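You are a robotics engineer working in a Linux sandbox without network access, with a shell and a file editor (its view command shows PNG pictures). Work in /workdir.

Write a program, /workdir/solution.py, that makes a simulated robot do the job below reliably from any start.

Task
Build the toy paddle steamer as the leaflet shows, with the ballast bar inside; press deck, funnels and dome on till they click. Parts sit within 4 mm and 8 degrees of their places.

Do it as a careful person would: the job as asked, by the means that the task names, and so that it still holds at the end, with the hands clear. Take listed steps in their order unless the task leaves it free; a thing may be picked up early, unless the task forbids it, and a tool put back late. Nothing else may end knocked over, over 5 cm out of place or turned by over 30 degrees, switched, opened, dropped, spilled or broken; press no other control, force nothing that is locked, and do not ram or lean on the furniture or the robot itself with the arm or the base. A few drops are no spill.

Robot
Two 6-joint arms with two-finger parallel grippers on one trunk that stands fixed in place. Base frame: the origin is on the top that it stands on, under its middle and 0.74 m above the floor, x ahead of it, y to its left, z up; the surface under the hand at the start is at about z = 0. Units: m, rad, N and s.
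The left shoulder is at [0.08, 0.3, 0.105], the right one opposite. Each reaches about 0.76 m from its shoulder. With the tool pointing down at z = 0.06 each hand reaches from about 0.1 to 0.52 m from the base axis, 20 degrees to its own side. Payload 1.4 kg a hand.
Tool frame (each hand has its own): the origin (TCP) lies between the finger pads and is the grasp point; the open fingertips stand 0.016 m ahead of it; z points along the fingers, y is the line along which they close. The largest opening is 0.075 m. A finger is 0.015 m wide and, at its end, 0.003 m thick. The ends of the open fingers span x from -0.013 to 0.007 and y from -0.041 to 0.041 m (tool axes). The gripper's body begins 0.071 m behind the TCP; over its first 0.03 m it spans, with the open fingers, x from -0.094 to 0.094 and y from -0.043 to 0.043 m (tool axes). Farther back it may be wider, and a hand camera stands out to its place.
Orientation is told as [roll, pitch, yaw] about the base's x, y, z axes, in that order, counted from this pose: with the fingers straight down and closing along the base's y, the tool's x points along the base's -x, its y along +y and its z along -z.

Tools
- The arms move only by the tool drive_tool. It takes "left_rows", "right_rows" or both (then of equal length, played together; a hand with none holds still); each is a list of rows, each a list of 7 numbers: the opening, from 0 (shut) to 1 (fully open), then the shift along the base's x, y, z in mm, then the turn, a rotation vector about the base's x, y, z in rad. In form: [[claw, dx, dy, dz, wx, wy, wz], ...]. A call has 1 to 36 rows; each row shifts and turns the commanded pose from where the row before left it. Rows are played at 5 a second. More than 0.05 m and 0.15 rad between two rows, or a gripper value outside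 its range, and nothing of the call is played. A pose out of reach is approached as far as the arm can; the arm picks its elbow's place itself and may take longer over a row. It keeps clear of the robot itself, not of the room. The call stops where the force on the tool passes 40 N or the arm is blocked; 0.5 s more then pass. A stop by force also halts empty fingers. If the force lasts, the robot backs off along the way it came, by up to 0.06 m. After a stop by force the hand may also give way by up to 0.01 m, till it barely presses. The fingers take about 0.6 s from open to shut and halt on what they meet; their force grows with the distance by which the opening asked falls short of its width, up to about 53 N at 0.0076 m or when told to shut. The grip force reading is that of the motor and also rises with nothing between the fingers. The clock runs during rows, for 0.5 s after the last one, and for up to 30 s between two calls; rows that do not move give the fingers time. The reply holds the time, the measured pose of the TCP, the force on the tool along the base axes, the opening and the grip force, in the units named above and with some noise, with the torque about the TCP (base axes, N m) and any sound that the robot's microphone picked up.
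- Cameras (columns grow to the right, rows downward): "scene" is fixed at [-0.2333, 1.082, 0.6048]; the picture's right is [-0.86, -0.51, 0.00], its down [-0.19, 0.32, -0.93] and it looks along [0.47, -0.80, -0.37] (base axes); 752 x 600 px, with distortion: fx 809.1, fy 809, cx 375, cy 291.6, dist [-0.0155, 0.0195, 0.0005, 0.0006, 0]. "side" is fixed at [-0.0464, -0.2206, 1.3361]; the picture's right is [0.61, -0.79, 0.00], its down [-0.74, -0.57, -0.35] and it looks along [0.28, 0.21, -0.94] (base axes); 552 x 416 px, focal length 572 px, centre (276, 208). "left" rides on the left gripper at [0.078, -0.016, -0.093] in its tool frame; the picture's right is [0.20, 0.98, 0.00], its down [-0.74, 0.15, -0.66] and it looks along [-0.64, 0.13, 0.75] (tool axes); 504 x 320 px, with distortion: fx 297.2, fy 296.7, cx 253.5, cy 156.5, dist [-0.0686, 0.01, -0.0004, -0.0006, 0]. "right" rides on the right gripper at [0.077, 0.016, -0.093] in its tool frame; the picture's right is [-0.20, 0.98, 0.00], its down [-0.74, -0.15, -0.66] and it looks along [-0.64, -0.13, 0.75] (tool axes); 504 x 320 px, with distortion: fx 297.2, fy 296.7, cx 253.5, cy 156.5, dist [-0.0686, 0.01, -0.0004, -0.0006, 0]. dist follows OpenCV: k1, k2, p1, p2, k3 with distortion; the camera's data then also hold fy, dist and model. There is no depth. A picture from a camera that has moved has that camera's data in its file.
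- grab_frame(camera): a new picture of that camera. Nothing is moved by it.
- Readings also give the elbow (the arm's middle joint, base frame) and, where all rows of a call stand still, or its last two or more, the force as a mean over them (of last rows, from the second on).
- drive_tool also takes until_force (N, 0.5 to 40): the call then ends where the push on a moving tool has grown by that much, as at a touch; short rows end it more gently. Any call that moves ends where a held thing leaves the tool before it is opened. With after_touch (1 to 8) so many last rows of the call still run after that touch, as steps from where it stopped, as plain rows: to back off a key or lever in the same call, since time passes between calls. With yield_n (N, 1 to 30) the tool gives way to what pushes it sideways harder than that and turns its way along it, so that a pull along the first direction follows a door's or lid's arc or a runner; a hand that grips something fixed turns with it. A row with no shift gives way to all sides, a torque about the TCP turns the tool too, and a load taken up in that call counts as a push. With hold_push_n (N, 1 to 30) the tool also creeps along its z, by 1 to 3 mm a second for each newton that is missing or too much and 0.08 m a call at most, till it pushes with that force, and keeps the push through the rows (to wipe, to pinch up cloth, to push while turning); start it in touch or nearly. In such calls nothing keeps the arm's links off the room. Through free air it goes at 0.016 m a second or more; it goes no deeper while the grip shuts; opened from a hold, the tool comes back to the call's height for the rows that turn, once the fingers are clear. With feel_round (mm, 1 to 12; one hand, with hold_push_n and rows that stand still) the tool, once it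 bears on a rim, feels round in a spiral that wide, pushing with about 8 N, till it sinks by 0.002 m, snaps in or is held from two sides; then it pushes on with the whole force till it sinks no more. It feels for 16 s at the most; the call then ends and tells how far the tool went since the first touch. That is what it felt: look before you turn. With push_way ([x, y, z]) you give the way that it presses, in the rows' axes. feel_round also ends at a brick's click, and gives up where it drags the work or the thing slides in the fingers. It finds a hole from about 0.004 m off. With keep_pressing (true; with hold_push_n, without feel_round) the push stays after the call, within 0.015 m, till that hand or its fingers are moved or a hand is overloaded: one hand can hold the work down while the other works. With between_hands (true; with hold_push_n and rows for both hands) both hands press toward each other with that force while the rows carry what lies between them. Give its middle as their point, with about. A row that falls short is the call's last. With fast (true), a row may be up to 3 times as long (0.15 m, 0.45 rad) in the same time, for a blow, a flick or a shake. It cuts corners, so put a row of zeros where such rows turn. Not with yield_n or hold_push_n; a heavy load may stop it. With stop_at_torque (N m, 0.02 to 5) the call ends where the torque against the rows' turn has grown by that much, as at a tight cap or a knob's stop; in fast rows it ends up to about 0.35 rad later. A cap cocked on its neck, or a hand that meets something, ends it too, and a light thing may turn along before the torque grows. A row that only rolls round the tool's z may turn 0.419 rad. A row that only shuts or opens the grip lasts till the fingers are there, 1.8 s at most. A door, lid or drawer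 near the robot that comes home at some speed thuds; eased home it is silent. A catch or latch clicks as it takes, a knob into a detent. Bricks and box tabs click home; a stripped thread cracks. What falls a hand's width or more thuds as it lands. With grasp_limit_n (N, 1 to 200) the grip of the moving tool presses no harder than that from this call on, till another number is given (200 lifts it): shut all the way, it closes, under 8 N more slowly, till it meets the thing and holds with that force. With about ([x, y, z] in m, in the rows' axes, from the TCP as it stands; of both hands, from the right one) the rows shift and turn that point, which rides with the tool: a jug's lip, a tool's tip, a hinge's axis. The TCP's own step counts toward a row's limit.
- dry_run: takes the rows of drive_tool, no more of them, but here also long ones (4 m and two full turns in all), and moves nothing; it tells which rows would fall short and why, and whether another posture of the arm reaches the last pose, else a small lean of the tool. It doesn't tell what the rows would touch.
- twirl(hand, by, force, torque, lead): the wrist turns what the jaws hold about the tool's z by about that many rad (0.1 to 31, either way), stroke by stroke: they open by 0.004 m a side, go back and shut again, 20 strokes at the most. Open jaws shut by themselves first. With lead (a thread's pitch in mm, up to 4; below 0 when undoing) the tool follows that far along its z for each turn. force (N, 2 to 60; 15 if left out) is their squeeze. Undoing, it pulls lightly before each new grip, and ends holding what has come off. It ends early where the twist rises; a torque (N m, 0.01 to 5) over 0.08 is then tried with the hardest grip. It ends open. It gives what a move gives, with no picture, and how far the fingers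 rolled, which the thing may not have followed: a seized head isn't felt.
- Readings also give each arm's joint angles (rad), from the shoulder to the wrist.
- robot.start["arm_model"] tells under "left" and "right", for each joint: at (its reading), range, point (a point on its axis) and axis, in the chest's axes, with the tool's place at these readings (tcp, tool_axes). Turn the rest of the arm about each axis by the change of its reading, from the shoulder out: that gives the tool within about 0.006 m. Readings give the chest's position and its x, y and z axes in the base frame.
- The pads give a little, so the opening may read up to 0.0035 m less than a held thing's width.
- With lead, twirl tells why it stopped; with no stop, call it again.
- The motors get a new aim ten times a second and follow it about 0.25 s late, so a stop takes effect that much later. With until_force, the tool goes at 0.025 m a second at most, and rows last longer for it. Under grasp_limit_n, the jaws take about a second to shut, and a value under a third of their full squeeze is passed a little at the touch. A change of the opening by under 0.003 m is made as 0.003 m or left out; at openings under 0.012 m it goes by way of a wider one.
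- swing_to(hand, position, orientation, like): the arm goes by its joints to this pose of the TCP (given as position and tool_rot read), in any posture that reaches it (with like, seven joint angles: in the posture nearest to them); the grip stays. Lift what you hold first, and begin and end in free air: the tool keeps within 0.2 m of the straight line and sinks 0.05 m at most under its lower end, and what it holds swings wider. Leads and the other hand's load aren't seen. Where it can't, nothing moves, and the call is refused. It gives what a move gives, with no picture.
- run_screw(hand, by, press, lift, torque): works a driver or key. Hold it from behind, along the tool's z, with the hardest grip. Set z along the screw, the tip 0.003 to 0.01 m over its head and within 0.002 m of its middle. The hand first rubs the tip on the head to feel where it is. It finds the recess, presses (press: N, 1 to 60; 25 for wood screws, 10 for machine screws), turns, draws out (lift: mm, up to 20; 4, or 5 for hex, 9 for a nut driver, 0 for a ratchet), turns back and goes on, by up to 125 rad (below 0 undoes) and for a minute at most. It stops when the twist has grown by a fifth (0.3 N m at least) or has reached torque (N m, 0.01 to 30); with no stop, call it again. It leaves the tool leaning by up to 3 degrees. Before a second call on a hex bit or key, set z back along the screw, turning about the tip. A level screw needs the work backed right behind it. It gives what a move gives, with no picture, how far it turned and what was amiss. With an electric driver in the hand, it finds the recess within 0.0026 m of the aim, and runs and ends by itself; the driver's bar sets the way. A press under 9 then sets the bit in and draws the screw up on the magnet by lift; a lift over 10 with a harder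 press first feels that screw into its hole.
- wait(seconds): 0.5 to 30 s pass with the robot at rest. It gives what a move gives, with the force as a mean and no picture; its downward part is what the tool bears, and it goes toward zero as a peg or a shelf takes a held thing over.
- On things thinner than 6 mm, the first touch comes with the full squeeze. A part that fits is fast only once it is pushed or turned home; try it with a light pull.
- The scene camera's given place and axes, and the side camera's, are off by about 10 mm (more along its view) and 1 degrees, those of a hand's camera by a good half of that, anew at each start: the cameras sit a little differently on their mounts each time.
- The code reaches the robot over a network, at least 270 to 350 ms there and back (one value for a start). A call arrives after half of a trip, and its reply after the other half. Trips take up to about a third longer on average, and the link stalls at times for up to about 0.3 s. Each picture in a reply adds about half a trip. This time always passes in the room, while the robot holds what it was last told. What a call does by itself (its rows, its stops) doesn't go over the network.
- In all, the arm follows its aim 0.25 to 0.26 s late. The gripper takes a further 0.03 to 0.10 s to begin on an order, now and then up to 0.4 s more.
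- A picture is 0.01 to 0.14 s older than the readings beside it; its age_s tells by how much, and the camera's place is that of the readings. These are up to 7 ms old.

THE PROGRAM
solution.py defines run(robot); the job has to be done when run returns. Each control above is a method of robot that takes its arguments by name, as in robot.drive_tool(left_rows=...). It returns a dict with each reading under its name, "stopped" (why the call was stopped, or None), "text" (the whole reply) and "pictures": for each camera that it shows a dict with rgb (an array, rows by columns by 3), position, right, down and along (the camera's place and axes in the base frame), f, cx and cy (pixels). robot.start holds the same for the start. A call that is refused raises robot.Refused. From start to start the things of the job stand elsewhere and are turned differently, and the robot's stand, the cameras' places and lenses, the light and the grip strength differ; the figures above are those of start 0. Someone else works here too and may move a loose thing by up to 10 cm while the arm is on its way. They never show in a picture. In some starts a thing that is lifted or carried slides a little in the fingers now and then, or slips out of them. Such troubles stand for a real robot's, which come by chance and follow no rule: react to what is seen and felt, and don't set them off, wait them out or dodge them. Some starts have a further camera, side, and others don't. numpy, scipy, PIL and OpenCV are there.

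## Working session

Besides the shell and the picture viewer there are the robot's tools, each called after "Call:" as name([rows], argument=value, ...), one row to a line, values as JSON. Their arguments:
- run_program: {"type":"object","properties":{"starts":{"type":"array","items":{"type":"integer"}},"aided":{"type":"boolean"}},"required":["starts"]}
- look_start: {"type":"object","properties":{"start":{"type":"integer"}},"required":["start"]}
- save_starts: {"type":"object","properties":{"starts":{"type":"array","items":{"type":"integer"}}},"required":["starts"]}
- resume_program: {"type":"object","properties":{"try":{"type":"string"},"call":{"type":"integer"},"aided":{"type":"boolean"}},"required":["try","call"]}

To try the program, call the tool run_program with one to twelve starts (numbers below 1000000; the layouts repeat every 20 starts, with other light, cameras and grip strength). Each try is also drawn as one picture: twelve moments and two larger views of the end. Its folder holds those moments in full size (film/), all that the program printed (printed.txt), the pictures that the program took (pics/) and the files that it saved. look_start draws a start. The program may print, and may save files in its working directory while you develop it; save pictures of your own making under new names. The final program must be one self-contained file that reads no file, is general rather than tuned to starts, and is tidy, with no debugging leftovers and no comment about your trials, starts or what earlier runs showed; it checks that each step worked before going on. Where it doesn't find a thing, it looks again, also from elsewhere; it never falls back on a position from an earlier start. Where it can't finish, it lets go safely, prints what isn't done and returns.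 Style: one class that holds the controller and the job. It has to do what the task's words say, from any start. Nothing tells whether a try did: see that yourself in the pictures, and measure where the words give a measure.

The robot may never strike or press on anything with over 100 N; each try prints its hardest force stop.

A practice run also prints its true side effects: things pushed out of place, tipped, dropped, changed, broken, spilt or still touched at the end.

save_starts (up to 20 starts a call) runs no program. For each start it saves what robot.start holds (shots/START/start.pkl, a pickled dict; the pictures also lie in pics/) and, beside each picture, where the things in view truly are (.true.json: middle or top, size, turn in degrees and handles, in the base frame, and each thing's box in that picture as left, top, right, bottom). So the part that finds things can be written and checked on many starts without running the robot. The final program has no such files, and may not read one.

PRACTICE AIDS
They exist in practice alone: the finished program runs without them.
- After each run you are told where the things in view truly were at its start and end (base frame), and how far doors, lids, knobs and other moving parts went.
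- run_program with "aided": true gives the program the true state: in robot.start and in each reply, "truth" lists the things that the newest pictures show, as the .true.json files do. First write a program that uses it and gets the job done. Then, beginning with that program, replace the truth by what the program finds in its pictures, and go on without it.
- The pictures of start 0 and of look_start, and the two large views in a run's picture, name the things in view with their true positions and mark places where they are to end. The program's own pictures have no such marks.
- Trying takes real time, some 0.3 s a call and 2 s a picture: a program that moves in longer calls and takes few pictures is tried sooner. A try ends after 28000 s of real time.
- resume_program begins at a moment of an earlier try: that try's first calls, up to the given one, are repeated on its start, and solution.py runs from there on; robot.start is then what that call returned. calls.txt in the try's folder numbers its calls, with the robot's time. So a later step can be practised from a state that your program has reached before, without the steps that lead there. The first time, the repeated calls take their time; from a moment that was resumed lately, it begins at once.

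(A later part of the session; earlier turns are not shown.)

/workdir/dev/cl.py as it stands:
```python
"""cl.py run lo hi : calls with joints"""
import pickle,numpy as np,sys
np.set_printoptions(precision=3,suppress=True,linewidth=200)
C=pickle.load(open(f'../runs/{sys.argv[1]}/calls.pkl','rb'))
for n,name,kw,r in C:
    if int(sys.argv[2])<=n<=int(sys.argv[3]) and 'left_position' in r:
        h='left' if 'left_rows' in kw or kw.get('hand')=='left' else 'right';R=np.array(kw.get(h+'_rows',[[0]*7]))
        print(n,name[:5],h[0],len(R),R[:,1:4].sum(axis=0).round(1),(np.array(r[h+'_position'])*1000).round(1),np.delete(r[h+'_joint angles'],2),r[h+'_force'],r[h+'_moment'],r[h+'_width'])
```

Call:
run_program(starts=[142,143,146,150,152,153,154,155,156,157,158,159], aided=true)

```text
start 142: the program ran to its end; ended at 1587 s after 820 calls; force stops 0; side effects: none; picture: runs/030_start142/film.png
truly, at the start (base frame, m): ballast bar middle [0.179, 0.142, 0.017], turned -93.0 degrees; paddle wheel middle [0.22, 0.229, 0.036], turned -90.0 degrees; toy cabin middle [0.295, 0.363, 0.023], turned 83.0 degrees; cabin roof middle [0.415, -0.17, 0.03], turned -90.0 degrees; toy wheelhouse middle [0.181, -0.259, 0.028], turned -105.0 degrees; toy lifebuoy middle [0.339, -0.333, 0.013], turned -91.0 degrees; toy barrel middle [0.45, -0.307, 0.022], turned -155.0 degrees; toy mast middle [0.225, -0.16, 0.049], turned -90.0 degrees; toy deck middle [0.395, 0.239, 0.04], turned 96.0 degrees; toy funnel middle [0.409, -0.031, 0.02], turned 7.0 degrees; toy funnel middle [0.282, -0.144, 0.02], turned -175.0 degrees; wheelhouse dome middle [0.256, -0.277, 0.018], turned 149.0 degrees; grey work board middle [0.315, 0.03, 0.02], turned -90.0 degrees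; paddle steamer leaflet middle [0.565, 0.03, 0.133], turned -90.0 degrees; yellow t-shirt middle [0.274, 0.564, 0.032], its own corners (two of the hem, then the upper outer ends) [[0.185, 0.556, 0.002], [0.259, 0.569, 0.001], [0.318, 0.466, 0.001], [0.215, 0.64, 0.001]], the middle of its top edge [0.361, 0.541, 0.002], 22% lying open; toy hull middle [0.295, 0.031, 0.037], turned -90.0 degrees
truly, at the end (base frame, m): ballast bar middle [0.294, 0.04, 0.023], turned -91.0 degrees; paddle wheel middle [0.294, 0.165, 0.043], turned -89.0 degrees; toy cabin middle [0.295, 0.036, 0.063], turned -90.0 degrees; cabin roof middle [0.295, 0.036, 0.088], turned -90.0 degrees; toy wheelhouse middle [0.295, 0.0, 0.105], turned -180.0 degrees; toy lifebuoy middle [0.295, 0.109, 0.054], turned 56.0 degrees; toy barrel middle [0.295, -0.033, 0.062], turned 85.0 degrees; toy mast middle [0.295, -0.077, 0.087], turned -89.0 degrees; toy deck middle [0.295, 0.041, 0.068], turned -90.0 degrees; toy funnel middle [0.295, 0.075, 0.108], turned -151.0 degrees; toy funnel middle [0.295, 0.035, 0.108], turned 177.0 degrees; wheelhouse dome middle [0.295, 0.0, 0.125], turned 134.0 degrees; yellow t-shirt middle [0.274, 0.564, 0.032], its own corners (two of the hem, then the upper outer ends) [[0.185, 0.556, 0.002], [0.259, 0.569, 0.001], [0.318, 0.466, 0.001], [0.215, 0.64, 0.001]], the middle of its top edge [0.361, 0.541, 0.002], 22% lying open
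Mishap: the deck is not where it was
The steamer is built.
calls 820 real 2799 cpu 127 sim 1586.3 MB 349

start 143: the program ran to its end; ended at 1475 s after 763 calls; force stops 0; side effects: none; picture: runs/030_start143/film.png
truly, at the start (base frame, m): ballast bar middle [0.312, 0.344, 0.016], turned 25.0 degrees; paddle wheel middle [0.22, 0.179, 0.036], turned -90.0 degrees; toy cabin middle [0.315, 0.25, 0.023], turned -90.0 degrees; cabin roof middle [0.415, -0.22, 0.03], turned -90.0 degrees; toy wheelhouse middle [0.166, -0.291, 0.028], turned 31.0 degrees; toy lifebuoy middle [0.249, -0.385, 0.012], turned 143.0 degrees; toy barrel middle [0.162, -0.409, 0.01], turned 173.0 degrees; toy mast middle [0.225, -0.21, 0.049], turned -90.0 degrees; toy deck middle [0.415, 0.215, 0.04], turned -90.0 degrees; toy funnel middle [0.359, 0.009, 0.02], turned 88.0 degrees; toy funnel middle [0.403, 0.022, 0.02], turned -28.0 degrees; wheelhouse dome middle [0.471, -0.33, 0.016], turned 110.0 degrees; yellow t-shirt middle [0.274, 0.514, 0.032], its own corners (two of the hem, then the upper outer ends) [[0.185, 0.506, 0.002], [0.259, 0.519, 0.001], [0.318, 0.416, 0.001], [0.215, 0.59, 0.001]], the middle of its top edge [0.361, 0.491, 0.002], 22% lying open; toy hull middle [0.295, -0.019, 0.037], turned -90.0 degrees; grey work board middle [0.315, -0.02, 0.02], turned -90.0 degrees; paddle steamer leaflet middle [0.565, -0.02, 0.133], turned -90.0 degrees
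truly, at the end (base frame, m): ballast bar middle [0.291, -0.011, 0.023], turned -90.0 degrees; paddle wheel middle [0.289, 0.114, 0.043], turned -89.0 degrees; toy cabin middle [0.292, -0.016, 0.063], turned -89.0 degrees; cabin roof middle [0.292, -0.015, 0.088], turned -90.0 degrees; toy wheelhouse middle [0.292, -0.051, 0.105], turned -180.0 degrees; toy lifebuoy middle [0.29, 0.058, 0.054], turned -71.0 degrees; toy barrel middle [0.293, -0.084, 0.062], turned -10.0 degrees; toy mast middle [0.293, -0.129, 0.087], turned 151.0 degrees; toy deck middle [0.292, -0.011, 0.068], turned -89.0 degrees; toy funnel middle [0.291, 0.023, 0.108], turned -57.0 degrees; toy funnel middle [0.292, -0.017, 0.108], turned 77.0 degrees; wheelhouse dome middle [0.292, -0.051, 0.125], turned 170.0 degrees; yellow t-shirt middle [0.274, 0.514, 0.032], its own corners (two of the hem, then the upper outer ends) [[0.185, 0.506, 0.002], [0.259, 0.519, 0.001], [0.318, 0.416, 0.001], [0.215, 0.59, 0.001]], the middle of its top edge [0.361, 0.491, 0.002], 22% lying open
The steamer is built.
calls 763 real 2651 cpu 109 sim 1474.6 MB 335

start 146: the program ran to its end; ended at 1649 s after 773 calls; force stops 0; side effects: none; picture: runs/030_start146/film.png
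truly, at the start (base frame, m): ballast bar middle [0.423, 0.18, 0.017], turned 98.0 degrees; paddle wheel middle [0.22, 0.179, 0.036], turned -90.0 degrees; toy cabin middle [0.148, 0.295, 0.02], turned 99.0 degrees; cabin roof middle [0.415, -0.22, 0.03], turned -90.0 degrees; toy wheelhouse middle [0.434, -0.403, 0.023], turned -104.0 degrees; toy lifebuoy middle [0.179, -0.354, 0.014], turned -147.0 degrees; toy barrel middle [0.176, 0.066, 0.022], turned -75.0 degrees; toy mast middle [0.225, -0.21, 0.049], turned -90.0 degrees; toy deck middle [0.332, 0.279, 0.04], turned 112.0 degrees; toy funnel middle [0.369, 0.073, 0.02], turned 53.0 degrees; toy funnel middle [0.364, -0.104, 0.02], turned -97.0 degrees; wheelhouse dome middle [0.322, -0.376, 0.018], turned 167.0 degrees; yellow t-shirt middle [0.274, 0.514, 0.032], its own corners (two of the hem, then the upper outer ends) [[0.185, 0.506, 0.002], [0.259, 0.519, 0.001], [0.318, 0.416, 0.001], [0.215, 0.59, 0.001]], the middle of its top edge [0.361, 0.491, 0.002], 22% lying open; toy hull middle [0.295, -0.019, 0.037], turned -90.0 degrees; grey work board middle [0.315, -0.02, 0.02], turned -90.0 degrees; paddle steamer leaflet middle [0.565, -0.02, 0.133], turned -90.0 degrees
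truly, at the end (base frame, m): ballast bar middle [0.289, -0.01, 0.023], turned 90.0 degrees; paddle wheel middle [0.292, 0.114, 0.043], turned -90.0 degrees; toy cabin middle [0.29, -0.015, 0.063], turned -90.0 degrees; cabin roof middle [0.29, -0.016, 0.088], turned -90.0 degrees; toy wheelhouse middle [0.29, -0.052, 0.105], turned 90.0 degrees; toy lifebuoy middle [0.289, 0.058, 0.054], turned -31.0 degrees; toy barrel middle [0.289, -0.085, 0.062], turned -105.0 degrees; toy mast middle [0.29, -0.129, 0.087], turned 151.0 degrees; toy deck middle [0.29, -0.011, 0.068], turned -90.0 degrees; toy funnel middle [0.29, -0.017, 0.108], turned -75.0 degrees; toy funnel middle [0.29, 0.023, 0.108], turned -74.0 degrees; wheelhouse dome middle [0.29, -0.052, 0.125], turned 2.0 degrees; yellow t-shirt middle [0.274, 0.514, 0.032], its own corners (two of the hem, then the upper outer ends) [[0.185, 0.506, 0.002], [0.259, 0.519, 0.001], [0.318, 0.416, 0.001], [0.215, 0.59, 0.001]], the middle of its top edge [0.361, 0.491, 0.002], 22% lying open
Mishap: the deck has shifted in the fingers
Mishap: the deck cannot be put down the way it is held
The steamer is built.
calls 773 real 3009 cpu 125 sim 1648.7 MB 342

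start 150: the program ran to its end; ended at 1716 s after 896 calls; force stops 0; side effects: none; picture: runs/030_start150/film.png
truly, at the start (base frame, m): ballast bar middle [0.236, 0.444, 0.017], turned -80.0 degrees; paddle wheel middle [0.27, 0.329, 0.036], turned -90.0 degrees; toy cabin middle [0.339, 0.444, 0.023], turned 89.0 degrees; cabin roof middle [0.465, -0.07, 0.03], turned -90.0 degrees; toy wheelhouse middle [0.32, -0.177, 0.028], turned -138.0 degrees; toy lifebuoy middle [0.211, -0.241, 0.01], turned -94.0 degrees; toy barrel middle [0.204, -0.172, 0.013], turned -84.0 degrees; toy mast middle [0.275, -0.06, 0.049], turned -90.0 degrees; toy deck middle [0.48, 0.434, 0.04], turned -166.0 degrees; toy funnel middle [0.323, -0.067, 0.02], turned 135.0 degrees; toy funnel middle [0.479, 0.021, 0.02], turned 148.0 degrees; wheelhouse dome middle [0.461, -0.241, 0.015], turned 70.0 degrees; grey work board middle [0.365, 0.13, 0.02], turned -90.0 degrees; toy hull middle [0.345, 0.131, 0.037], turned -90.0 degrees; paddle steamer leaflet middle [0.619, 0.109, 0.133], turned -91.0 degrees; yellow t-shirt middle [0.324, 0.664, 0.032], its own corners (two of the hem, then the upper outer ends) [[0.235, 0.656, 0.002], [0.309, 0.669, 0.001], [0.368, 0.566, 0.001], [0.265, 0.74, 0.001]], the middle of its top edge [0.411, 0.641, 0.002], 22% lying open
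truly, at the end (base frame, m): ballast bar middle [0.341, 0.142, 0.023], turned 91.0 degrees; paddle wheel middle [0.342, 0.267, 0.043], turned 91.0 degrees; toy cabin middle [0.342, 0.138, 0.063], turned -88.0 degrees; cabin roof middle [0.342, 0.138, 0.088], turned -88.0 degrees; toy wheelhouse middle [0.344, 0.103, 0.105], turned -88.0 degrees; toy lifebuoy middle [0.341, 0.212, 0.054], turned -99.0 degrees; toy barrel middle [0.343, 0.069, 0.062], turned 143.0 degrees; toy mast middle [0.344, 0.025, 0.087], turned 136.0 degrees; toy deck middle [0.342, 0.143, 0.068], turned -89.0 degrees; toy funnel middle [0.341, 0.177, 0.108], turned -100.0 degrees; toy funnel middle [0.342, 0.137, 0.108], turned -59.0 degrees; wheelhouse dome middle [0.344, 0.103, 0.125], turned -109.0 degrees; yellow t-shirt middle [0.324, 0.664, 0.032], its own corners (two of the hem, then the upper outer ends) [[0.235, 0.656, 0.002], [0.309, 0.669, 0.001], [0.368, 0.566, 0.001], [0.265, 0.74, 0.001]], the middle of its top edge [0.411, 0.641, 0.002], 22% lying open; toy hull middle [0.342, 0.137, 0.037], turned -89.0 degrees; grey work board middle [0.365, 0.13, 0.02], turned -90.0 degrees
Mishap: the boat is not where it was
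The steamer is built.
calls 896 real 3204 cpu 125 sim 1716.0 MB 344

start 152: the program ran to its end; ended at 1434 s after 724 calls; force stops 0; side effects: none; picture: runs/030_start152/film.png
truly, at the start (base frame, m): ballast bar middle [0.235, 0.349, 0.017], turned -70.0 degrees; paddle wheel middle [0.22, 0.229, 0.036], turned -90.0 degrees; toy cabin middle [0.315, 0.3, 0.023], turned -90.0 degrees; cabin roof middle [0.415, -0.17, 0.03], turned -90.0 degrees; toy wheelhouse middle [0.274, -0.306, 0.028], turned -87.0 degrees; toy lifebuoy middle [0.15, -0.223, 0.01], turned 148.0 degrees; toy barrel middle [0.232, -0.031, 0.022], turned -92.0 degrees; toy mast middle [0.225, -0.16, 0.049], turned -90.0 degrees; toy deck middle [0.474, 0.333, 0.039], turned -41.0 degrees; toy funnel middle [0.387, 0.051, 0.02], turned -40.0 degrees; toy funnel middle [0.282, -0.243, 0.02], turned 55.0 degrees; wheelhouse dome middle [0.166, -0.297, 0.018], turned 75.0 degrees; grey work board middle [0.315, 0.03, 0.02], turned -90.0 degrees; yellow t-shirt middle [0.274, 0.564, 0.032], its own corners (two of the hem, then the upper outer ends) [[0.185, 0.556, 0.002], [0.259, 0.569, 0.001], [0.318, 0.466, 0.001], [0.215, 0.64, 0.001]], the middle of its top edge [0.361, 0.541, 0.002], 22% lying open; paddle steamer leaflet middle [0.565, 0.03, 0.133], turned -90.0 degrees; toy hull middle [0.295, 0.031, 0.037], turned -90.0 degrees
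truly, at the end (base frame, m): ballast bar middle [0.294, 0.039, 0.023], turned -90.0 degrees; paddle wheel middle [0.293, 0.164, 0.043], turned -90.0 degrees; toy cabin middle [0.294, 0.035, 0.063], turned -90.0 degrees; cabin roof middle [0.294, 0.035, 0.088], turned -90.0 degrees; toy wheelhouse middle [0.293, -0.001, 0.105], turned -92.0 degrees; toy lifebuoy middle [0.293, 0.109, 0.054], turned -14.0 degrees; toy barrel middle [0.294, -0.034, 0.062], turned 88.0 degrees; toy mast middle [0.294, -0.078, 0.087], turned 69.0 degrees; toy deck middle [0.294, 0.039, 0.068], turned -90.0 degrees; toy funnel middle [0.294, 0.073, 0.108], turned -44.0 degrees; toy funnel middle [0.294, 0.033, 0.108], turned -60.0 degrees; wheelhouse dome middle [0.293, -0.001, 0.125], turned 58.0 degrees; yellow t-shirt middle [0.274, 0.564, 0.032], its own corners (two of the hem, then the upper outer ends) [[0.185, 0.556, 0.002], [0.259, 0.569, 0.001], [0.318, 0.466, 0.001], [0.215, 0.64, 0.001]], the middle of its top edge [0.361, 0.541, 0.002], 22% lying open
The steamer is built.
calls 724 real 2641 cpu 108 sim 1433.5 MB 333

start 153: the program ran to its end; ended at 1723 s after 872 calls; force stops 0; side effects: none; picture: runs/030_start153/film.png
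truly, at the start (base frame, m): ballast bar middle [0.263, 0.354, 0.017], turned -90.0 degrees; paddle wheel middle [0.27, 0.279, 0.036], turned -90.0 degrees; toy cabin middle [0.28, 0.437, 0.023], turned 177.0 degrees; cabin roof middle [0.465, -0.12, 0.03], turned -90.0 degrees; toy wheelhouse middle [0.202, -0.256, 0.025], turned 28.0 degrees; toy lifebuoy middle [0.321, -0.289, 0.011], turned 172.0 degrees; toy barrel middle [0.462, -0.313, 0.01], turned -174.0 degrees; toy mast middle [0.275, -0.11, 0.049], turned -90.0 degrees; toy deck middle [0.514, 0.403, 0.04], turned 8.0 degrees; toy funnel middle [0.424, 0.031, 0.02], turned 156.0 degrees; toy funnel middle [0.451, 0.139, 0.02], turned 157.0 degrees; wheelhouse dome middle [0.521, -0.224, 0.016], turned -81.0 degrees; grey work board middle [0.365, 0.08, 0.02], turned -90.0 degrees; toy hull middle [0.345, 0.081, 0.037], turned -90.0 degrees; paddle steamer leaflet middle [0.621, 0.07, 0.133], turned -91.0 degrees; yellow t-shirt middle [0.324, 0.614, 0.032], its own corners (two of the hem, then the upper outer ends) [[0.235, 0.606, 0.002], [0.309, 0.619, 0.001], [0.368, 0.516, 0.001], [0.265, 0.69, 0.001]], the middle of its top edge [0.411, 0.591, 0.002], 22% lying open
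truly, at the end (base frame, m): ballast bar middle [0.346, 0.089, 0.023], turned -91.0 degrees; paddle wheel middle [0.347, 0.213, 0.043], turned -91.0 degrees; toy cabin middle [0.347, 0.085, 0.063], turned -90.0 degrees; cabin roof middle [0.347, 0.085, 0.088], turned -90.0 degrees; toy wheelhouse middle [0.347, 0.049, 0.105], turned 0.0 degrees; toy lifebuoy middle [0.348, 0.159, 0.054], turned -11.0 degrees; toy barrel middle [0.346, 0.016, 0.062], turned 112.0 degrees; toy mast middle [0.346, -0.029, 0.087], turned 135.0 degrees; toy deck middle [0.347, 0.09, 0.068], turned -91.0 degrees; toy funnel middle [0.347, 0.124, 0.108], turned -28.0 degrees; toy funnel middle [0.347, 0.084, 0.108], turned -114.0 degrees; wheelhouse dome middle [0.347, 0.049, 0.125], turned -8.0 degrees; yellow t-shirt middle [0.324, 0.614, 0.032], its own corners (two of the hem, then the upper outer ends) [[0.235, 0.606, 0.002], [0.309, 0.619, 0.001], [0.368, 0.516, 0.001], [0.265, 0.69, 0.001]], the middle of its top edge [0.411, 0.591, 0.002], 22% lying open; grey work board middle [0.365, 0.08, 0.02], turned -90.0 degrees; toy hull middle [0.347, 0.084, 0.037], turned -90.0 degrees
The steamer is built.
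calls 872 real 2975 cpu 119 sim 1723.1 MB 339

start 154: the program ran to its end; ended at 1350 s after 710 calls; force stops 0; side effects: none; picture: runs/030_start154/film.png
truly, at the start (base frame, m): ballast bar middle [0.208, 0.307, 0.015], turned 71.0 degrees; paddle wheel middle [0.27, 0.229, 0.036], turned -90.0 degrees; toy cabin middle [0.364, 0.347, 0.023], turned 1.0 degrees; cabin roof middle [0.465, -0.17, 0.03], turned -90.0 degrees; toy wheelhouse middle [0.349, -0.324, 0.028], turned -73.0 degrees; toy lifebuoy middle [0.212, -0.21, 0.013], turned 122.0 degrees; toy barrel middle [0.242, -0.278, 0.022], turned -147.0 degrees; toy mast middle [0.275, -0.16, 0.049], turned -90.0 degrees; toy deck middle [0.446, 0.206, 0.04], turned -100.0 degrees; toy funnel middle [0.498, -0.262, 0.02], turned 105.0 degrees; toy funnel middle [0.384, -0.161, 0.02], turned 75.0 degrees; wheelhouse dome middle [0.411, -0.272, 0.018], turned -166.0 degrees; grey work board middle [0.365, 0.03, 0.02], turned -90.0 degrees; paddle steamer leaflet middle [0.625, 0.103, 0.133], turned -90.0 degrees; yellow t-shirt middle [0.324, 0.564, 0.032], its own corners (two of the hem, then the upper outer ends) [[0.235, 0.556, 0.002], [0.309, 0.569, 0.001], [0.368, 0.466, 0.001], [0.265, 0.64, 0.001]], the middle of its top edge [0.411, 0.541, 0.002], 22% lying open; toy hull middle [0.345, 0.031, 0.037], turned -90.0 degrees
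truly, at the end (base frame, m): ballast bar middle [0.343, 0.038, 0.023], turned -90.0 degrees; paddle wheel middle [0.341, 0.163, 0.043], turned 91.0 degrees; toy cabin middle [0.344, 0.034, 0.063], turned -90.0 degrees; cabin roof middle [0.343, 0.034, 0.088], turned -91.0 degrees; toy wheelhouse middle [0.343, -0.001, 0.105], turned 90.0 degrees; toy lifebuoy middle [0.343, 0.108, 0.054], turned -38.0 degrees; toy barrel middle [0.344, -0.036, 0.062], turned -176.0 degrees; toy mast middle [0.345, -0.079, 0.087], turned 106.0 degrees; toy deck middle [0.344, 0.039, 0.068], turned -89.0 degrees; toy funnel middle [0.344, 0.033, 0.108], turned -42.0 degrees; toy funnel middle [0.343, 0.073, 0.108], turned -177.0 degrees; wheelhouse dome middle [0.343, -0.001, 0.125], turned -136.0 degrees; yellow t-shirt middle [0.324, 0.564, 0.032], its own corners (two of the hem, then the upper outer ends) [[0.235, 0.556, 0.002], [0.309, 0.569, 0.001], [0.368, 0.466, 0.001], [0.265, 0.64, 0.001]], the middle of its top edge [0.411, 0.541, 0.002], 22% lying open
The steamer is built.
calls 710 real 2582 cpu 100 sim 1350.0 MB 335

start 155: the program ran to its end; ended at 1351 s after 700 calls; force stops 0; side effects: none; picture: runs/030_start155/film.png
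truly, at the start (base frame, m): ballast bar middle [0.201, 0.202, 0.014], turned -17.0 degrees; paddle wheel middle [0.27, 0.129, 0.036], turned -90.0 degrees; toy cabin middle [0.33, 0.269, 0.023], turned -32.0 degrees; cabin roof middle [0.465, -0.27, 0.03], turned -90.0 degrees; toy wheelhouse middle [0.531, -0.416, 0.024], turned -121.0 degrees; toy lifebuoy middle [0.371, -0.437, 0.011], turned -166.0 degrees; toy barrel middle [0.2, -0.334, 0.013], turned 82.0 degrees; toy mast middle [0.275, -0.26, 0.049], turned -90.0 degrees; toy deck middle [0.465, 0.165, 0.04], turned -90.0 degrees; toy funnel middle [0.477, -0.149, 0.02], turned 141.0 degrees; toy funnel middle [0.339, -0.25, 0.02], turned -166.0 degrees; wheelhouse dome middle [0.28, -0.445, 0.014], turned -52.0 degrees; yellow t-shirt middle [0.324, 0.464, 0.032], its own corners (two of the hem, then the upper outer ends) [[0.235, 0.456, 0.002], [0.309, 0.469, 0.001], [0.368, 0.366, 0.001], [0.265, 0.54, 0.001]], the middle of its top edge [0.411, 0.441, 0.002], 22% lying open; toy hull middle [0.345, -0.069, 0.037], turned -90.0 degrees; grey work board middle [0.365, -0.07, 0.02], turned -90.0 degrees; paddle steamer leaflet middle [0.615, -0.07, 0.133], turned -90.0 degrees
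truly, at the end (base frame, m): ballast bar middle [0.345, -0.062, 0.023], turned -90.0 degrees; paddle wheel middle [0.346, 0.062, 0.043], turned -90.0 degrees; toy cabin middle [0.345, -0.066, 0.063], turned -91.0 degrees; cabin roof middle [0.345, -0.066, 0.088], turned -91.0 degrees; toy wheelhouse middle [0.344, -0.102, 0.105], turned -3.0 degrees; toy lifebuoy middle [0.345, 0.007, 0.054], turned -14.0 degrees; toy barrel middle [0.344, -0.136, 0.062], turned 141.0 degrees; toy mast middle [0.345, -0.18, 0.087], turned 75.0 degrees; toy deck middle [0.345, -0.062, 0.068], turned -90.0 degrees; toy funnel middle [0.345, -0.028, 0.108], turned 107.0 degrees; toy funnel middle [0.345, -0.068, 0.108], turned -91.0 degrees; wheelhouse dome middle [0.344, -0.102, 0.125], turned 124.0 degrees; yellow t-shirt middle [0.324, 0.464, 0.032], its own corners (two of the hem, then the upper outer ends) [[0.235, 0.456, 0.002], [0.309, 0.469, 0.001], [0.368, 0.366, 0.001], [0.265, 0.54, 0.001]], the middle of its top edge [0.411, 0.441, 0.002], 22% lying open; toy hull middle [0.345, -0.067, 0.037], turned -90.0 degrees
The steamer is built.
calls 700 real 2453 cpu 96 sim 1350.8 MB 318

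start 156: the program ran to its end; ended at 1404 s after 723 calls; force stops 0; side effects: none; picture: runs/030_start156/film.png
truly, at the start (base frame, m): ballast bar middle [0.304, 0.427, 0.017], turned 84.0 degrees; paddle wheel middle [0.27, 0.329, 0.036], turned -90.0 degrees; toy cabin middle [0.365, 0.4, 0.023], turned -90.0 degrees; cabin roof middle [0.465, -0.07, 0.03], turned -90.0 degrees; toy wheelhouse middle [0.2, -0.067, 0.024], turned -54.0 degrees; toy lifebuoy middle [0.212, -0.131, 0.013], turned -74.0 degrees; toy barrel middle [0.252, -0.187, 0.022], turned -88.0 degrees; toy mast middle [0.275, -0.06, 0.049], turned -90.0 degrees; toy deck middle [0.511, 0.413, 0.04], turned 6.0 degrees; toy funnel middle [0.385, -0.102, 0.02], turned 160.0 degrees; toy funnel middle [0.415, 0.033, 0.02], turned -49.0 degrees; wheelhouse dome middle [0.371, -0.189, 0.018], turned -35.0 degrees; grey work board middle [0.365, 0.13, 0.02], turned -90.0 degrees; toy hull middle [0.345, 0.131, 0.037], turned -90.0 degrees; paddle steamer leaflet middle [0.626, 0.127, 0.133], turned -90.0 degrees; yellow t-shirt middle [0.324, 0.664, 0.032], its own corners (two of the hem, then the upper outer ends) [[0.235, 0.656, 0.002], [0.309, 0.669, 0.001], [0.368, 0.566, 0.001], [0.265, 0.74, 0.001]], the middle of its top edge [0.411, 0.641, 0.002], 22% lying open
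truly, at the end (base frame, m): ballast bar middle [0.343, 0.137, 0.023], turned -90.0 degrees; paddle wheel middle [0.341, 0.261, 0.043], turned -90.0 degrees; toy cabin middle [0.343, 0.132, 0.063], turned -90.0 degrees; cabin roof middle [0.343, 0.132, 0.088], turned -90.0 degrees; toy wheelhouse middle [0.343, 0.097, 0.105], turned 0.0 degrees; toy lifebuoy middle [0.342, 0.206, 0.054], turned -29.0 degrees; toy barrel middle [0.343, 0.063, 0.062], turned -57.0 degrees; toy mast middle [0.344, 0.019, 0.087], turned 135.0 degrees; toy deck middle [0.343, 0.137, 0.068], turned -90.0 degrees; toy funnel middle [0.343, 0.171, 0.108], turned 172.0 degrees; toy funnel middle [0.343, 0.131, 0.108], turned 164.0 degrees; wheelhouse dome middle [0.343, 0.097, 0.125], turned 161.0 degrees; yellow t-shirt middle [0.324, 0.664, 0.032], its own corners (two of the hem, then the upper outer ends) [[0.235, 0.656, 0.002], [0.309, 0.669, 0.001], [0.368, 0.566, 0.001], [0.265, 0.74, 0.001]], the middle of its top edge [0.411, 0.641, 0.002], 22% lying open; toy hull middle [0.343, 0.131, 0.037], turned -90.0 degrees; grey work board middle [0.365, 0.13, 0.02], turned -90.0 degrees
The steamer is built.
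calls 723 real 2528 cpu 103 sim 1403.8 MB 341

start 157: the program ran to its end; ended at 1429 s after 738 calls; force stops 0; side effects: none; picture: runs/030_start157/film.png
truly, at the start (base frame, m): ballast bar middle [0.159, 0.069, 0.016], turned 142.0 degrees; paddle wheel middle [0.22, 0.179, 0.036], turned -90.0 degrees; toy cabin middle [0.289, 0.314, 0.023], turned -117.0 degrees; cabin roof middle [0.415, -0.22, 0.03], turned -90.0 degrees; toy wheelhouse middle [0.27, -0.361, 0.028], turned -146.0 degrees; toy lifebuoy middle [0.172, -0.353, 0.014], turned -128.0 degrees; toy barrel middle [0.373, -0.377, 0.022], turned -20.0 degrees; toy mast middle [0.225, -0.21, 0.049], turned -90.0 degrees; toy deck middle [0.415, 0.215, 0.04], turned -90.0 degrees; toy funnel middle [0.495, -0.275, 0.011], turned -165.0 degrees; toy funnel middle [0.276, -0.294, 0.02], turned -151.0 degrees; wheelhouse dome middle [0.415, -0.33, 0.018], turned -90.0 degrees; yellow t-shirt middle [0.274, 0.514, 0.032], its own corners (two of the hem, then the upper outer ends) [[0.185, 0.506, 0.002], [0.259, 0.519, 0.001], [0.318, 0.416, 0.001], [0.215, 0.59, 0.001]], the middle of its top edge [0.361, 0.491, 0.002], 22% lying open; toy hull middle [0.295, -0.019, 0.037], turned -90.0 degrees; brown work board middle [0.502, -0.14, -0.087], turned -90.0 degrees; grey work board middle [0.315, -0.02, 0.02], turned -90.0 degrees
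truly, at the end (base frame, m): ballast bar middle [0.291, -0.013, 0.023], turned 90.0 degrees; paddle wheel middle [0.294, 0.112, 0.043], turned -90.0 degrees; toy cabin middle [0.292, -0.018, 0.063], turned -90.0 degrees; cabin roof middle [0.292, -0.018, 0.088], turned -90.0 degrees; toy wheelhouse middle [0.292, -0.054, 0.105], turned -90.0 degrees; toy lifebuoy middle [0.292, 0.056, 0.054], turned 114.0 degrees; toy barrel middle [0.291, -0.087, 0.062], turned 120.0 degrees; toy mast middle [0.292, -0.131, 0.087], turned -134.0 degrees; toy deck middle [0.291, -0.013, 0.068], turned -90.0 degrees; toy funnel middle [0.292, 0.021, 0.108], turned 58.0 degrees; toy funnel middle [0.291, -0.019, 0.108], turned -180.0 degrees; wheelhouse dome middle [0.292, -0.054, 0.125], turned 1.0 degrees; yellow t-shirt middle [0.274, 0.514, 0.032], its own corners (two of the hem, then the upper outer ends) [[0.185, 0.506, 0.002], [0.259, 0.519, 0.001], [0.318, 0.416, 0.001], [0.215, 0.59, 0.001]], the middle of its top edge [0.361, 0.491, 0.002], 22% lying open
The steamer is built.
calls 738 real 2518 cpu 102 sim 1428.9 MB 344

start 158: the program ran to its end; ended at 1453 s after 731 calls; force stops 0; side effects: none; picture: runs/030_start158/film.png
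truly, at the start (base frame, m): ballast bar middle [0.22, 0.323, 0.017], turned -111.0 degrees; paddle wheel middle [0.27, 0.229, 0.036], turned -90.0 degrees; toy cabin middle [0.234, 0.095, 0.023], turned 31.0 degrees; cabin roof middle [0.465, -0.17, 0.03], turned -90.0 degrees; toy wheelhouse middle [0.23, -0.195, 0.028], turned -74.0 degrees; toy lifebuoy middle [0.412, -0.271, 0.014], turned -166.0 degrees; toy barrel middle [0.441, -0.364, 0.01], turned 4.0 degrees; toy mast middle [0.275, -0.16, 0.049], turned -90.0 degrees; toy deck middle [0.511, 0.338, 0.04], turned -144.0 degrees; toy funnel middle [0.471, -0.013, 0.02], turned -143.0 degrees; toy funnel middle [0.487, -0.267, 0.02], turned 129.0 degrees; wheelhouse dome middle [0.304, -0.277, 0.018], turned -177.0 degrees; grey work board middle [0.365, 0.03, 0.02], turned -90.0 degrees; yellow t-shirt middle [0.324, 0.564, 0.032], its own corners (two of the hem, then the upper outer ends) [[0.235, 0.556, 0.002], [0.309, 0.569, 0.001], [0.368, 0.466, 0.001], [0.265, 0.64, 0.001]], the middle of its top edge [0.411, 0.541, 0.002], 22% lying open; toy hull middle [0.345, 0.031, 0.037], turned -90.0 degrees; paddle steamer leaflet middle [0.615, 0.03, 0.133], turned -90.0 degrees
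truly, at the end (base frame, m): ballast bar middle [0.343, 0.04, 0.023], turned 89.0 degrees; paddle wheel middle [0.342, 0.165, 0.043], turned 90.0 degrees; toy cabin middle [0.343, 0.036, 0.063], turned -90.0 degrees; cabin roof middle [0.343, 0.036, 0.088], turned -90.0 degrees; toy wheelhouse middle [0.344, 0.0, 0.105], turned 1.0 degrees; toy lifebuoy middle [0.343, 0.11, 0.054], turned 0.0 degrees; toy barrel middle [0.343, -0.033, 0.062], turned 17.0 degrees; toy mast middle [0.343, -0.077, 0.087], turned 136.0 degrees; toy deck middle [0.343, 0.041, 0.068], turned -90.0 degrees; toy funnel middle [0.343, 0.075, 0.108], turned -154.0 degrees; toy funnel middle [0.343, 0.035, 0.108], turned 170.0 degrees; wheelhouse dome middle [0.344, 0.0, 0.125], turned -176.0 degrees; yellow t-shirt middle [0.324, 0.564, 0.032], its own corners (two of the hem, then the upper outer ends) [[0.235, 0.556, 0.002], [0.309, 0.569, 0.001], [0.368, 0.466, 0.001], [0.265, 0.64, 0.001]], the middle of its top edge [0.411, 0.541, 0.002], 22% lying open
The steamer is built.
calls 731 real 2534 cpu 107 sim 1452.7 MB 336

start 159: the program ran to its end; ended at 1409 s after 702 calls; force stops 0; side effects: none; picture: runs/030_start159/film.png
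truly, at the start (base frame, m): ballast bar middle [0.2, 0.084, 0.017], turned -160.0 degrees; paddle wheel middle [0.22, 0.179, 0.036], turned -90.0 degrees; toy cabin middle [0.292, 0.32, 0.023], turned 69.0 degrees; cabin roof middle [0.415, -0.22, 0.03], turned -90.0 degrees; toy wheelhouse middle [0.479, -0.391, 0.023], turned 56.0 degrees; toy lifebuoy middle [0.176, -0.386, 0.012], turned -121.0 degrees; toy barrel middle [0.217, -0.299, 0.022], turned -123.0 degrees; toy mast middle [0.225, -0.21, 0.049], turned -90.0 degrees; toy deck middle [0.388, 0.275, 0.04], turned 92.0 degrees; toy funnel middle [0.368, 0.074, 0.02], turned 164.0 degrees; toy funnel middle [0.371, -0.118, 0.02], turned 99.0 degrees; wheelhouse dome middle [0.411, -0.372, 0.018], turned -98.0 degrees; yellow t-shirt middle [0.274, 0.514, 0.032], its own corners (two of the hem, then the upper outer ends) [[0.185, 0.506, 0.002], [0.259, 0.519, 0.001], [0.318, 0.416, 0.001], [0.215, 0.59, 0.001]], the middle of its top edge [0.361, 0.491, 0.002], 22% lying open; toy hull middle [0.295, -0.019, 0.037], turned -90.0 degrees; brown work board middle [0.502, -0.14, -0.087], turned -90.0 degrees; grey work board middle [0.315, -0.02, 0.02], turned -90.0 degrees
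truly, at the end (base frame, m): ballast bar middle [0.29, -0.007, 0.023], turned -91.0 degrees; paddle wheel middle [0.289, 0.117, 0.043], turned -90.0 degrees; toy cabin middle [0.291, -0.012, 0.063], turned -89.0 degrees; cabin roof middle [0.291, -0.013, 0.088], turned -89.0 degrees; toy wheelhouse middle [0.291, -0.049, 0.105], turned -178.0 degrees; toy lifebuoy middle [0.29, 0.062, 0.054], turned 17.0 degrees; toy barrel middle [0.291, -0.081, 0.062], turned -62.0 degrees; toy mast middle [0.291, -0.125, 0.087], turned 151.0 degrees; toy deck middle [0.291, -0.007, 0.068], turned -90.0 degrees; toy funnel middle [0.291, -0.013, 0.108], turned -59.0 degrees; toy funnel middle [0.29, 0.027, 0.108], turned -104.0 degrees; wheelhouse dome middle [0.291, -0.049, 0.125], turned 98.0 degrees; yellow t-shirt middle [0.274, 0.514, 0.032], its own corners (two of the hem, then the upper outer ends) [[0.185, 0.506, 0.002], [0.259, 0.519, 0.001], [0.318, 0.416, 0.001], [0.215, 0.59, 0.001]], the middle of its top edge [0.361, 0.491, 0.002], 22% lying open
Mishap: the boat is not where it was
The steamer is built.
calls 702 real 2502 cpu 106 sim 1408.4 MB 327
```

```bash
cd /workdir; for r in 142 146 150 159; do echo == $r; grep -n -B6 -A8 EXC runs/030_start$r/log.txt | cut -c1-190 | head -50; done
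```

```text
== 142
136-   look left deck #160 hull:0.75/1/135 bar:0.65/0/14 wheel:0.61/0/21 cabin:0.96/0/53
137-   recognise deck #160 0.85:158@397,237 0.59:42@396,238 0.51:-3@372,237 0.47:-22@373,239
138-  examine deck #160x6 True [396.4 237.5  39.6] y96 t0 truth [395. 239.  40.] y96 t0 est-true [ 1.4 -1.5 -0.4]
139- plan deck #161 left cost 0.00 w8 tilt 0 stop None
140- > pick_up deck #161 t=340
141-  look left #163 !deck:0.10/7/273 cabin:0.77/1/188
142:  EXC pick_up deck RuntimeError('the deck is not where it was')
143-> recover #163 t=348
144- > clear_off #163 t=348
145- > locate deck #165 t=353
146-   look left deck #168 cabin:0.88/1/191
147-   look left deck #171 hull:0.80/1/170 bar:0.95/1/17 wheel:0.63/0/41
148-   recognise deck #171 0.39:-32@387,223 0.35:-42@347,213 0.34:-43t@409,246 0.33:-45@381,258
149-  examine deck #171x6 False unknown [4s]
150-  > survey #171 t=362
== 146
137-  line_up left 0.001 #164x6 miss [ 0.4 -0.  -1.1 17.5 28.3 29.7]
138-  set_opening left 0 #165 F[ 2.3 -0.7  0. ] w7.1 g50
139-  glide left #166 miss [-2.   0.8 -0.2  1.2 11.2 -0.4] F[ 0.4 -0.1 -5.4] w7.1
140- > carry left hull #166 t=376
141- > edge_in left #168 t=387
142-  look left #169 hull:0.84/3/152 wheel:0.56/0/13 deck:0.77/3/155 funnel:0.86/2/56 | inhand [ 0.4 -3.1 -1. ] [-185.2  -15.   471. ] off [ 0.2  5.3 23.3] 504
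143:  EXC edge_in left RuntimeError('the deck has shifted in the fingers')
144-> recover #169 t=387
145- > clear_off #169 t=387
146-  set_opening left 0 #170 F[0.6 0.6 1.8] w7.1 g49
147- > check_boat #172 t=396
148-  look right #175 hull:0.84/3/472 bar:0.88/3/45 wheel:0.61/0/21
149-  look right #178 hull:0.88/3/399 bar:0.86/2/42 wheel:0.87/0/13 funnel:0.95/2/43
150-  look right #181 hull:0.80/3/424 bar:0.90/4/50 wheel:0.78/0/10
151-  look right #184 hull:0.89/2/426 wheel:0.72/0/39 mast:0.80/0/84
152-> mount deck #184 t=418
153- > carry left hull #184 t=418
154:  EXC carry left hull RuntimeError('the deck cannot be put down the way it is held')
155-> recover #184 t=418
156- > clear_off #184 t=418
157-  set_opening left 0 #185 F[4.  1.1 4.6] w7.1 g50
158- > check_boat #187 t=425
159-  look right #190 hull:0.83/2/480 bar:0.91/3/45 wheel:0.74/1/23
160-  look right #193 hull:0.77/2/427 bar:0.91/4/50 wheel:0.77/0/9
161-  look right #196 hull:0.86/1/400 bar:0.91/2/40 wheel:0.89/0/12 funnel:0.94/1/42
162-  look right #199 hull:0.87/1/456 wheel:0.67/0/28 mast:0.78/1/85
== 150
345-  look right #420 roof:0.81/2/260 | inhand [ 0.1  0.  -0. ] [10.4 -5.1 -1.1] off [-1.5  0.3 22.3] 27
346-  foot_error roof #420 [-1.5  0.   1.7] turn [-26.4   3.4   3. ] truth [346. 138. 109.] y-89 t2 est-true [-3.2  1.   0.3]
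347-  line_up right 0.002 #423x3 miss [-0.   0.3  1.9  2.  -5.2  0.6]
348-  look right #424 roof:0.80/2/258 | inhand [ 0.  0. -0.] [ 9.1 -5.5 -0.8] off [-1.9  1.1 29.6] 23
349-  look right #426 hull:0.80/2/25 deck:0.63/2/27 cabin:0.81/10/99 roof:0.79/2/254 | inhand [-0.   0.1  0. ] [ 8.6 -7.  -2.1] off [ -3.9 -55.7  39.9] 22
350-  look right #428 !deck:0.16/0/30 !cabin:0.37/2/169 roof:0.82/2/258 | inhand [ 0.1  0.  -0. ] [10.6 -5.7 -0.6] off [ 0.  56.4 30.5] 30
351:  EXC enter right 0.0215 RuntimeError('the boat is not where it was')
352-> recover #428 t=863
353- > clear_off #428 t=863
354-  set_opening right 0 #430 F[-2.2 -2.8  1.3] w51.3 g51
355- > check_boat #431 t=873
356-  look left #434 hull:0.77/2/429 wheel:0.46/0/57 deck:0.66/1/63 lifebu:0.75/4/28 barrel:0.75/1/23 cabin:0.78/5/191
357-  look left #437 hull:0.82/4/368 wheel:0.68/0/12 deck:0.58/2/51 barrel:0.77/1/53 cabin:0.71/2/172
358-  look left #440 hull:0.84/2/211 !wheel:0.10/0/11 deck:0.77/2/95 lifebu:0.86/6/52 barrel:0.47/0/19 cabin:0.56/2/92
359-  look left #443 hull:0.66/3/293 !wheel:0.31/3/115 deck:0.58/1/56 lifebu:0.78/0/17 cabin:0.77/2/84
== 159
336-  glide right #401 miss [-0.5  0.6 -0.7 -0.  -2.4  1.6] F[-0.5 -0.4 -4.1] w20.8
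337- > carry right deck #401 t=816
338- > enter right 0.0125 #403 t=826
339-  look right #404 deck:0.66/2/34 !roof:0.36/2/103 funnel:0.85/3/99 | inhand [-0.  -0.1  0.9] [ 1.2  2.2 -1.9] off [ 1.3  1.4 27.1] 17
340-  look right #406 deck:0.77/1/20 !roof:0.36/1/60 funnel:0.83/3/98 | inhand [-0.  -0.1  0.8] [ 1.9 -1.7 -3.1] off [-58.1 -14.8  32.3] 18
341-  look right #408 funnel:0.88/3/97 | inhand [-0.1 -0.1  0.8] [ 1.1 -1.8 -1.8] off [57.6 16.1 34. ] 21
342:  EXC enter right 0.0125 RuntimeError('the boat is not where it was')
343-> recover #408 t=832
344- > clear_off #408 t=832
345-  set_opening right 0 #410 F[0.2 4.8 2. ] w20.8 g54
346- > check_boat #411 t=840
347-  look left #414 hull:0.67/3/437 wheel:0.77/1/71 deck:0.82/0/53 lifebu:0.72/0/37 cabin:0.65/1/87 roof:0.93/2/113
348-  look left #417 hull:0.76/1/369 wheel:0.77/1/82 deck:0.83/1/60 lifebu:0.70/0/34 cabin:0.81/1/97 roof:0.93/1/112 funnel:0.85/2/38
349-  look left #420 hull:0.83/2/349 wheel:0.79/0/16 deck:0.84/0/55 lifebu:0.69/0/10 barrel:0.67/0/46 cabin:0.87/0/81 roof:0.83/1/126
350-  look left #423 hull:0.62/3/224 wheel:0.53/0/91 deck:0.52/0/37 cabin:0.50/0/43 roof:0.80/2/89
```

```bash
cd /workdir/dev; export OMP_NUM_THREADS=1; sed -n 125,142p ../runs/030_start146/log.txt | cut -c1-200; sed -n 162,200p ../runs/030_start146/log.txt | cut -c1-200; python cl.py 030_start146 160 170 | cut -c1-260; ls ../runs/030_start146/pics | sed -n 1,200p | tr '\n' ' ' | cut -c1-1500
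```

```text
> mount deck #146 t=336
 > locate deck #146 t=336
   look left deck #149 
   look left deck #152 !hull:0.38/2/66 !wheel:0.27/1/34
   recognise deck #152 0.86:172t@331,278 0.62:49t@326,289 0.38:-27t@329,275 0.45:-36t@305,270
  examine deck #152x6 True [332.3 278.7  37.2] y113 t1 truth [332. 279.  40.] y112 t0 est-true [ 0.3 -0.3 -2.8] [2s]
 plan deck #153 left cost 0.52 w8 tilt 20 stop None
 > pick_up deck #153 t=345
  look left #155 deck:0.88/3/226
  glide left #156 miss [ 0.3  1.4 -0.7  5.1 -1.7 -0.1] F[ 5.8 -2.7  1.1] w36.7
  glide left #157 miss [  2.1  -1.2  10.7  25.6 -17.2 -17. ] F[ 0.5 -6.2 10.4] w33.7
  look left #158 deck:0.80/1/200
  line_up left 0.001 #164x6 miss [ 0.4 -0.  -1.1 17.5 28.3 29.7]
  set_opening left 0 #165 F[ 2.3 -0.7  0. ] w7.1 g50
  glide left #166 miss [-2.   0.8 -0.2  1.2 11.2 -0.4] F[ 0.4 -0.1 -5.4] w7.1
 > carry left hull #166 t=376
 > edge_in left #168 t=387
  look left #169 hull:0.84/3/152 wheel:0.56/0/13 deck:0.77/3/155 funnel:0.86/2/56 | inhand [ 0.4 -3.1 -1. ] [-185.2  -15.   471. ] off [ 0.2  5.3 23.3] 504
  look right #199 hull:0.87/1/456 wheel:0.67/0/28 mast:0.78/1/85
 > survey #199 t=448
  look right #202 
  look right #204 hull:0.90/2/68
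  look right #206 hull:0.86/2/243 bar:0.93/2/34
  look right #208 hull:0.85/4/234 bar:0.89/1/38
  look right #210 hull:0.89/1/173
 > find_parts #211 t=478
  recognise dome #211 0.88:15t@322,-376
  recognise roof #211 0.91:245t@417,-219 0.79:87t@417,-219
  recognise mast #211 0.75:18t@225,-211
  recognise barrel #211 0.76:14t@176,65
  recognise lifebuoy #211 0.88:48t@179,-356
  recognise cabin #211 0.37:-11@194,-187 0.35:-14t@105,-237 0.36:-15@195,-169 0.35:-16@226,-242
  recognise wheelhouse #211 0.69:41t@439,-406
  recognise rear funnel #211 0.86:69@365,-126
  recognise front funnel #211 0.74:26@384,88
 > put_aside left #211 t=478
  > carry left #211 t=478
  > set_down left #212 t=491
   look left #213 deck:0.82/1/164 | inhand [0.  0.1 0.2] [-2.8 13.4  2.5] off [-263.4   66.   -11.5] 2604
   glide left #214 miss [ 0.2 -0.7  0.6 -2.  -2.2 -5.2] F[-0.7 -1.9  2. ] w7.1
   sink left #218x4 False left 56.8 F[-6.6  1.   4.9] w7.1
   > let_go left #218 t=500
    set_opening left 0.0171 #220 F[-1.8  1.  -1.5] w17.0 g0
    glide left #221 miss [-0.8  1.5 -1.   2.3  3.6 -1.6] F[ 0.6  1.4 -3.8] w17.0
> mount deck #221 t=508
 > locate deck #221 t=508
   look left deck #224 hull:0.57/2/25 !wheel:0.10/2/21
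   look left deck #227 
   recognise deck #227 0.82:156t@355,250 0.61:45t@355,251 0.46:-24t@339,264 0.44:-40@335,256
  examine deck #227x6 True [354.4 251.   36.8] y59 t1 truth [352. 250.  40.] y59 t0 est-true [ 2.4  1.  -3.2]
 plan deck #228 left cost 0.85 w8 tilt 10 stop None
 > pick_up deck #228 t=518
  look left #230 deck:0.92/2/265
  glide left #231 miss [ 0.5 -0.4  1.  -1.8 -2.   0.1] F[ 5.2 -1.8  2.3] w35.0
  glide left #232 miss [ 0.6 -0.  -0.2  0.1  0.9 -2. ] F[-0.1 -0.8  2.4] w35.0
  look left #233 deck:0.90/0/357
  line_up left 0.001 #234 miss [-0.3 -0.9  0.   0.4  3.1 -1.9]
160 drive l 7 [ 1.2  0.4 -2. ] [340.9 286.9  77.1] [ 0.401  0.253  1.871  1.267  1.925 -1.342] [-6.5, -1.8, 9.4] [-0.38, -0.34, -0.23] 0.0333
161 drive l 7 [3.  0.9 2.1] [346.9 289.1  66.6] [ 0.405  0.311  1.864  1.246  1.962 -1.328] [0.7, -0.8, 1.9] [0.06, 0.02, -0.07] 0.0337
162 drive l 7 [-8.2  1.7  8.5] [340.3 288.7  63.1] [ 0.391  0.307  1.866  1.258  1.915 -1.328] [2.9, -2.9, -1.0] [0.01, -0.12, 0.0] 0.0337
163 drive l 4 [ 4.6 -1.6 -3.8] [339.  287.6  63.2] [ 0.391  0.305  1.864  1.264  1.906 -1.328] [1.5, -1.4, 0.5] [-0.09, 0.02, 0.05] 0.0337
164 drive l 4 [-1.3 -1.1  0. ] [340.  288.2  64.7] [ 0.393  0.302  1.866  1.264  1.915 -1.328] [1.8, -0.5, -0.9] [0.0, -0.02, 0.02] 0.0337
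165 drive l 2 [0. 0. 0.] [341.1 288.2  64.7] [ 0.393  0.302  1.866  1.258  1.916 -1.326] [2.3, -0.7, 0.0] [-0.41, -0.07, 0.1] 0.0071
166 drive l 10 [ 1.7 -1.1 34.9] [339.4 288.8  89.8] [ 0.393  0.276  1.798  1.363  1.913 -1.328] [0.4, -0.1, -5.4] [0.07, -0.11, -0.02] 0.0071
167 drive l 36 [ -46.5 -293.4   65.4] [296.5   0.2 168.8] [0.641 0.428 1.232 1.541 1.215 1.632] [0.6, 1.0, 0.9] [0.12, 0.02, -0.05] 0.0071
168 drive l 5 [  0.8  -0.6 -61.6] [298.1  -1.8 109.5] [0.642 0.466 1.417 1.361 1.213 1.641] [0.6, 1.1, 1.8] [0.14, -0.04, -0.06] 0.0071
170 drive l 2 [0. 0. 0.] [298.3  -2.  109.5] [0.642 0.466 1.417 1.36  1.213 1.641] [0.6, 0.6, 1.8] [0.1, -0.03, -0.08] 0.0071
000_left.json 000_left.png 000_right.json 000_right.png 000_scene.json 000_scene.png 000_side.json 000_side.png 005_left.json 005_left.png 008_left.json 008_left.png 011_left.json 011_left.png 015_right.json 015_right.png 018_right.json 018_right.png 021_right.json 021_right.png 026_left.json 026_left.png 030_left.json 030_left.png 034_left.json 034_left.png 038_right.json 038_right.png 042_right.json 042_right.png 046_right.json 046_right.png 051_left.json 051_left.png 053_left.json 053_left.png 056_left.json 056_left.png 058_left.json 058_left.png 061_left.json 061_left.png 065_right.json 065_right.png 067_right.json 067_right.png 070_right.json 070_right.png 072_right.json 072_right.png 074_right.json 074_right.png 080_left.json 080_left.png 083_left.json 083_left.png 087_left.json 087_left.png 091_left.json 091_left.png 098_left.json 098_left.png 100_left.json 100_left.png 119_left.json 119_left.png 123_left.json 123_left.png 128_left.json 128_left.png 131_left.json 131_left.png 135_left.json 135_left.png 138_left.json 138_left.png 141_left.json 141_left.png 148_left.json 148_left.png 154_left.json 154_left.png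 158_left.json 158_left.png 159_left.json 159_left.png 163_left.json 163_left.png 167_left.json 167_left.png 171_left.json 171_left.png 176_left.json 176_left.png 179_left.json 179_left.png 182_left.json 182_left.png 186_left.json 186_left.png 189_left.json 189_left.png 192_left.json 192_left.png 205_left.json 205_left.png 211_right.json 211_right.png 215_right.json
```

```bash
cd /workdir/dev; export OMP_NUM_THREADS=1; S=.9 python lk.py 030_start146 155 158 169; python cl.py 030_start146 153 160 | cut -c1-260
```

```text
155 deck:0.88/3/226
158 deck:0.80/1/200
169 hull:0.84/3/152 wheel:0.56/0/13 deck:0.77/3/155 funnel:0.86/2/56
154 drive l 6 [ 44.2 -62.  -36.4] [335.8 270.8 113.2] [ 0.452  0.241  1.737  1.442  1.901 -1.304] [-4.2, 3.3, -3.0] [-0.15, 0.03, -0.03] 0.0751
156 drive l 3 [-1.1  2.4  0.8] [337.7 272.5 113.1] [ 0.45   0.236  1.747  1.426  1.915 -1.304] [5.8, -2.7, 1.1] [-0.02, 0.08, -0.02] 0.0367
157 drive l 18 [  0.   16.4 -55.1] [340.7 286.3  77.6] [ 0.415  0.243  1.888  1.255  1.944 -1.354] [0.5, -6.2, 10.4] [-0.4, -0.2, -0.04] 0.0337
159 drive l 7 [ 2.6 -3.9 -2.3] [340.9 286.9  77.1] [ 0.408  0.244  1.883  1.255  1.934 -1.344] [-5.4, -1.0, 8.7] [-0.4, -0.24, -0.17] 0.0337
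160 drive l 7 [ 1.2  0.4 -2. ] [340.9 286.9  77.1] [ 0.401  0.253  1.871  1.267  1.925 -1.342] [-6.5, -1.8, 9.4] [-0.38, -0.34, -0.23] 0.0333
```

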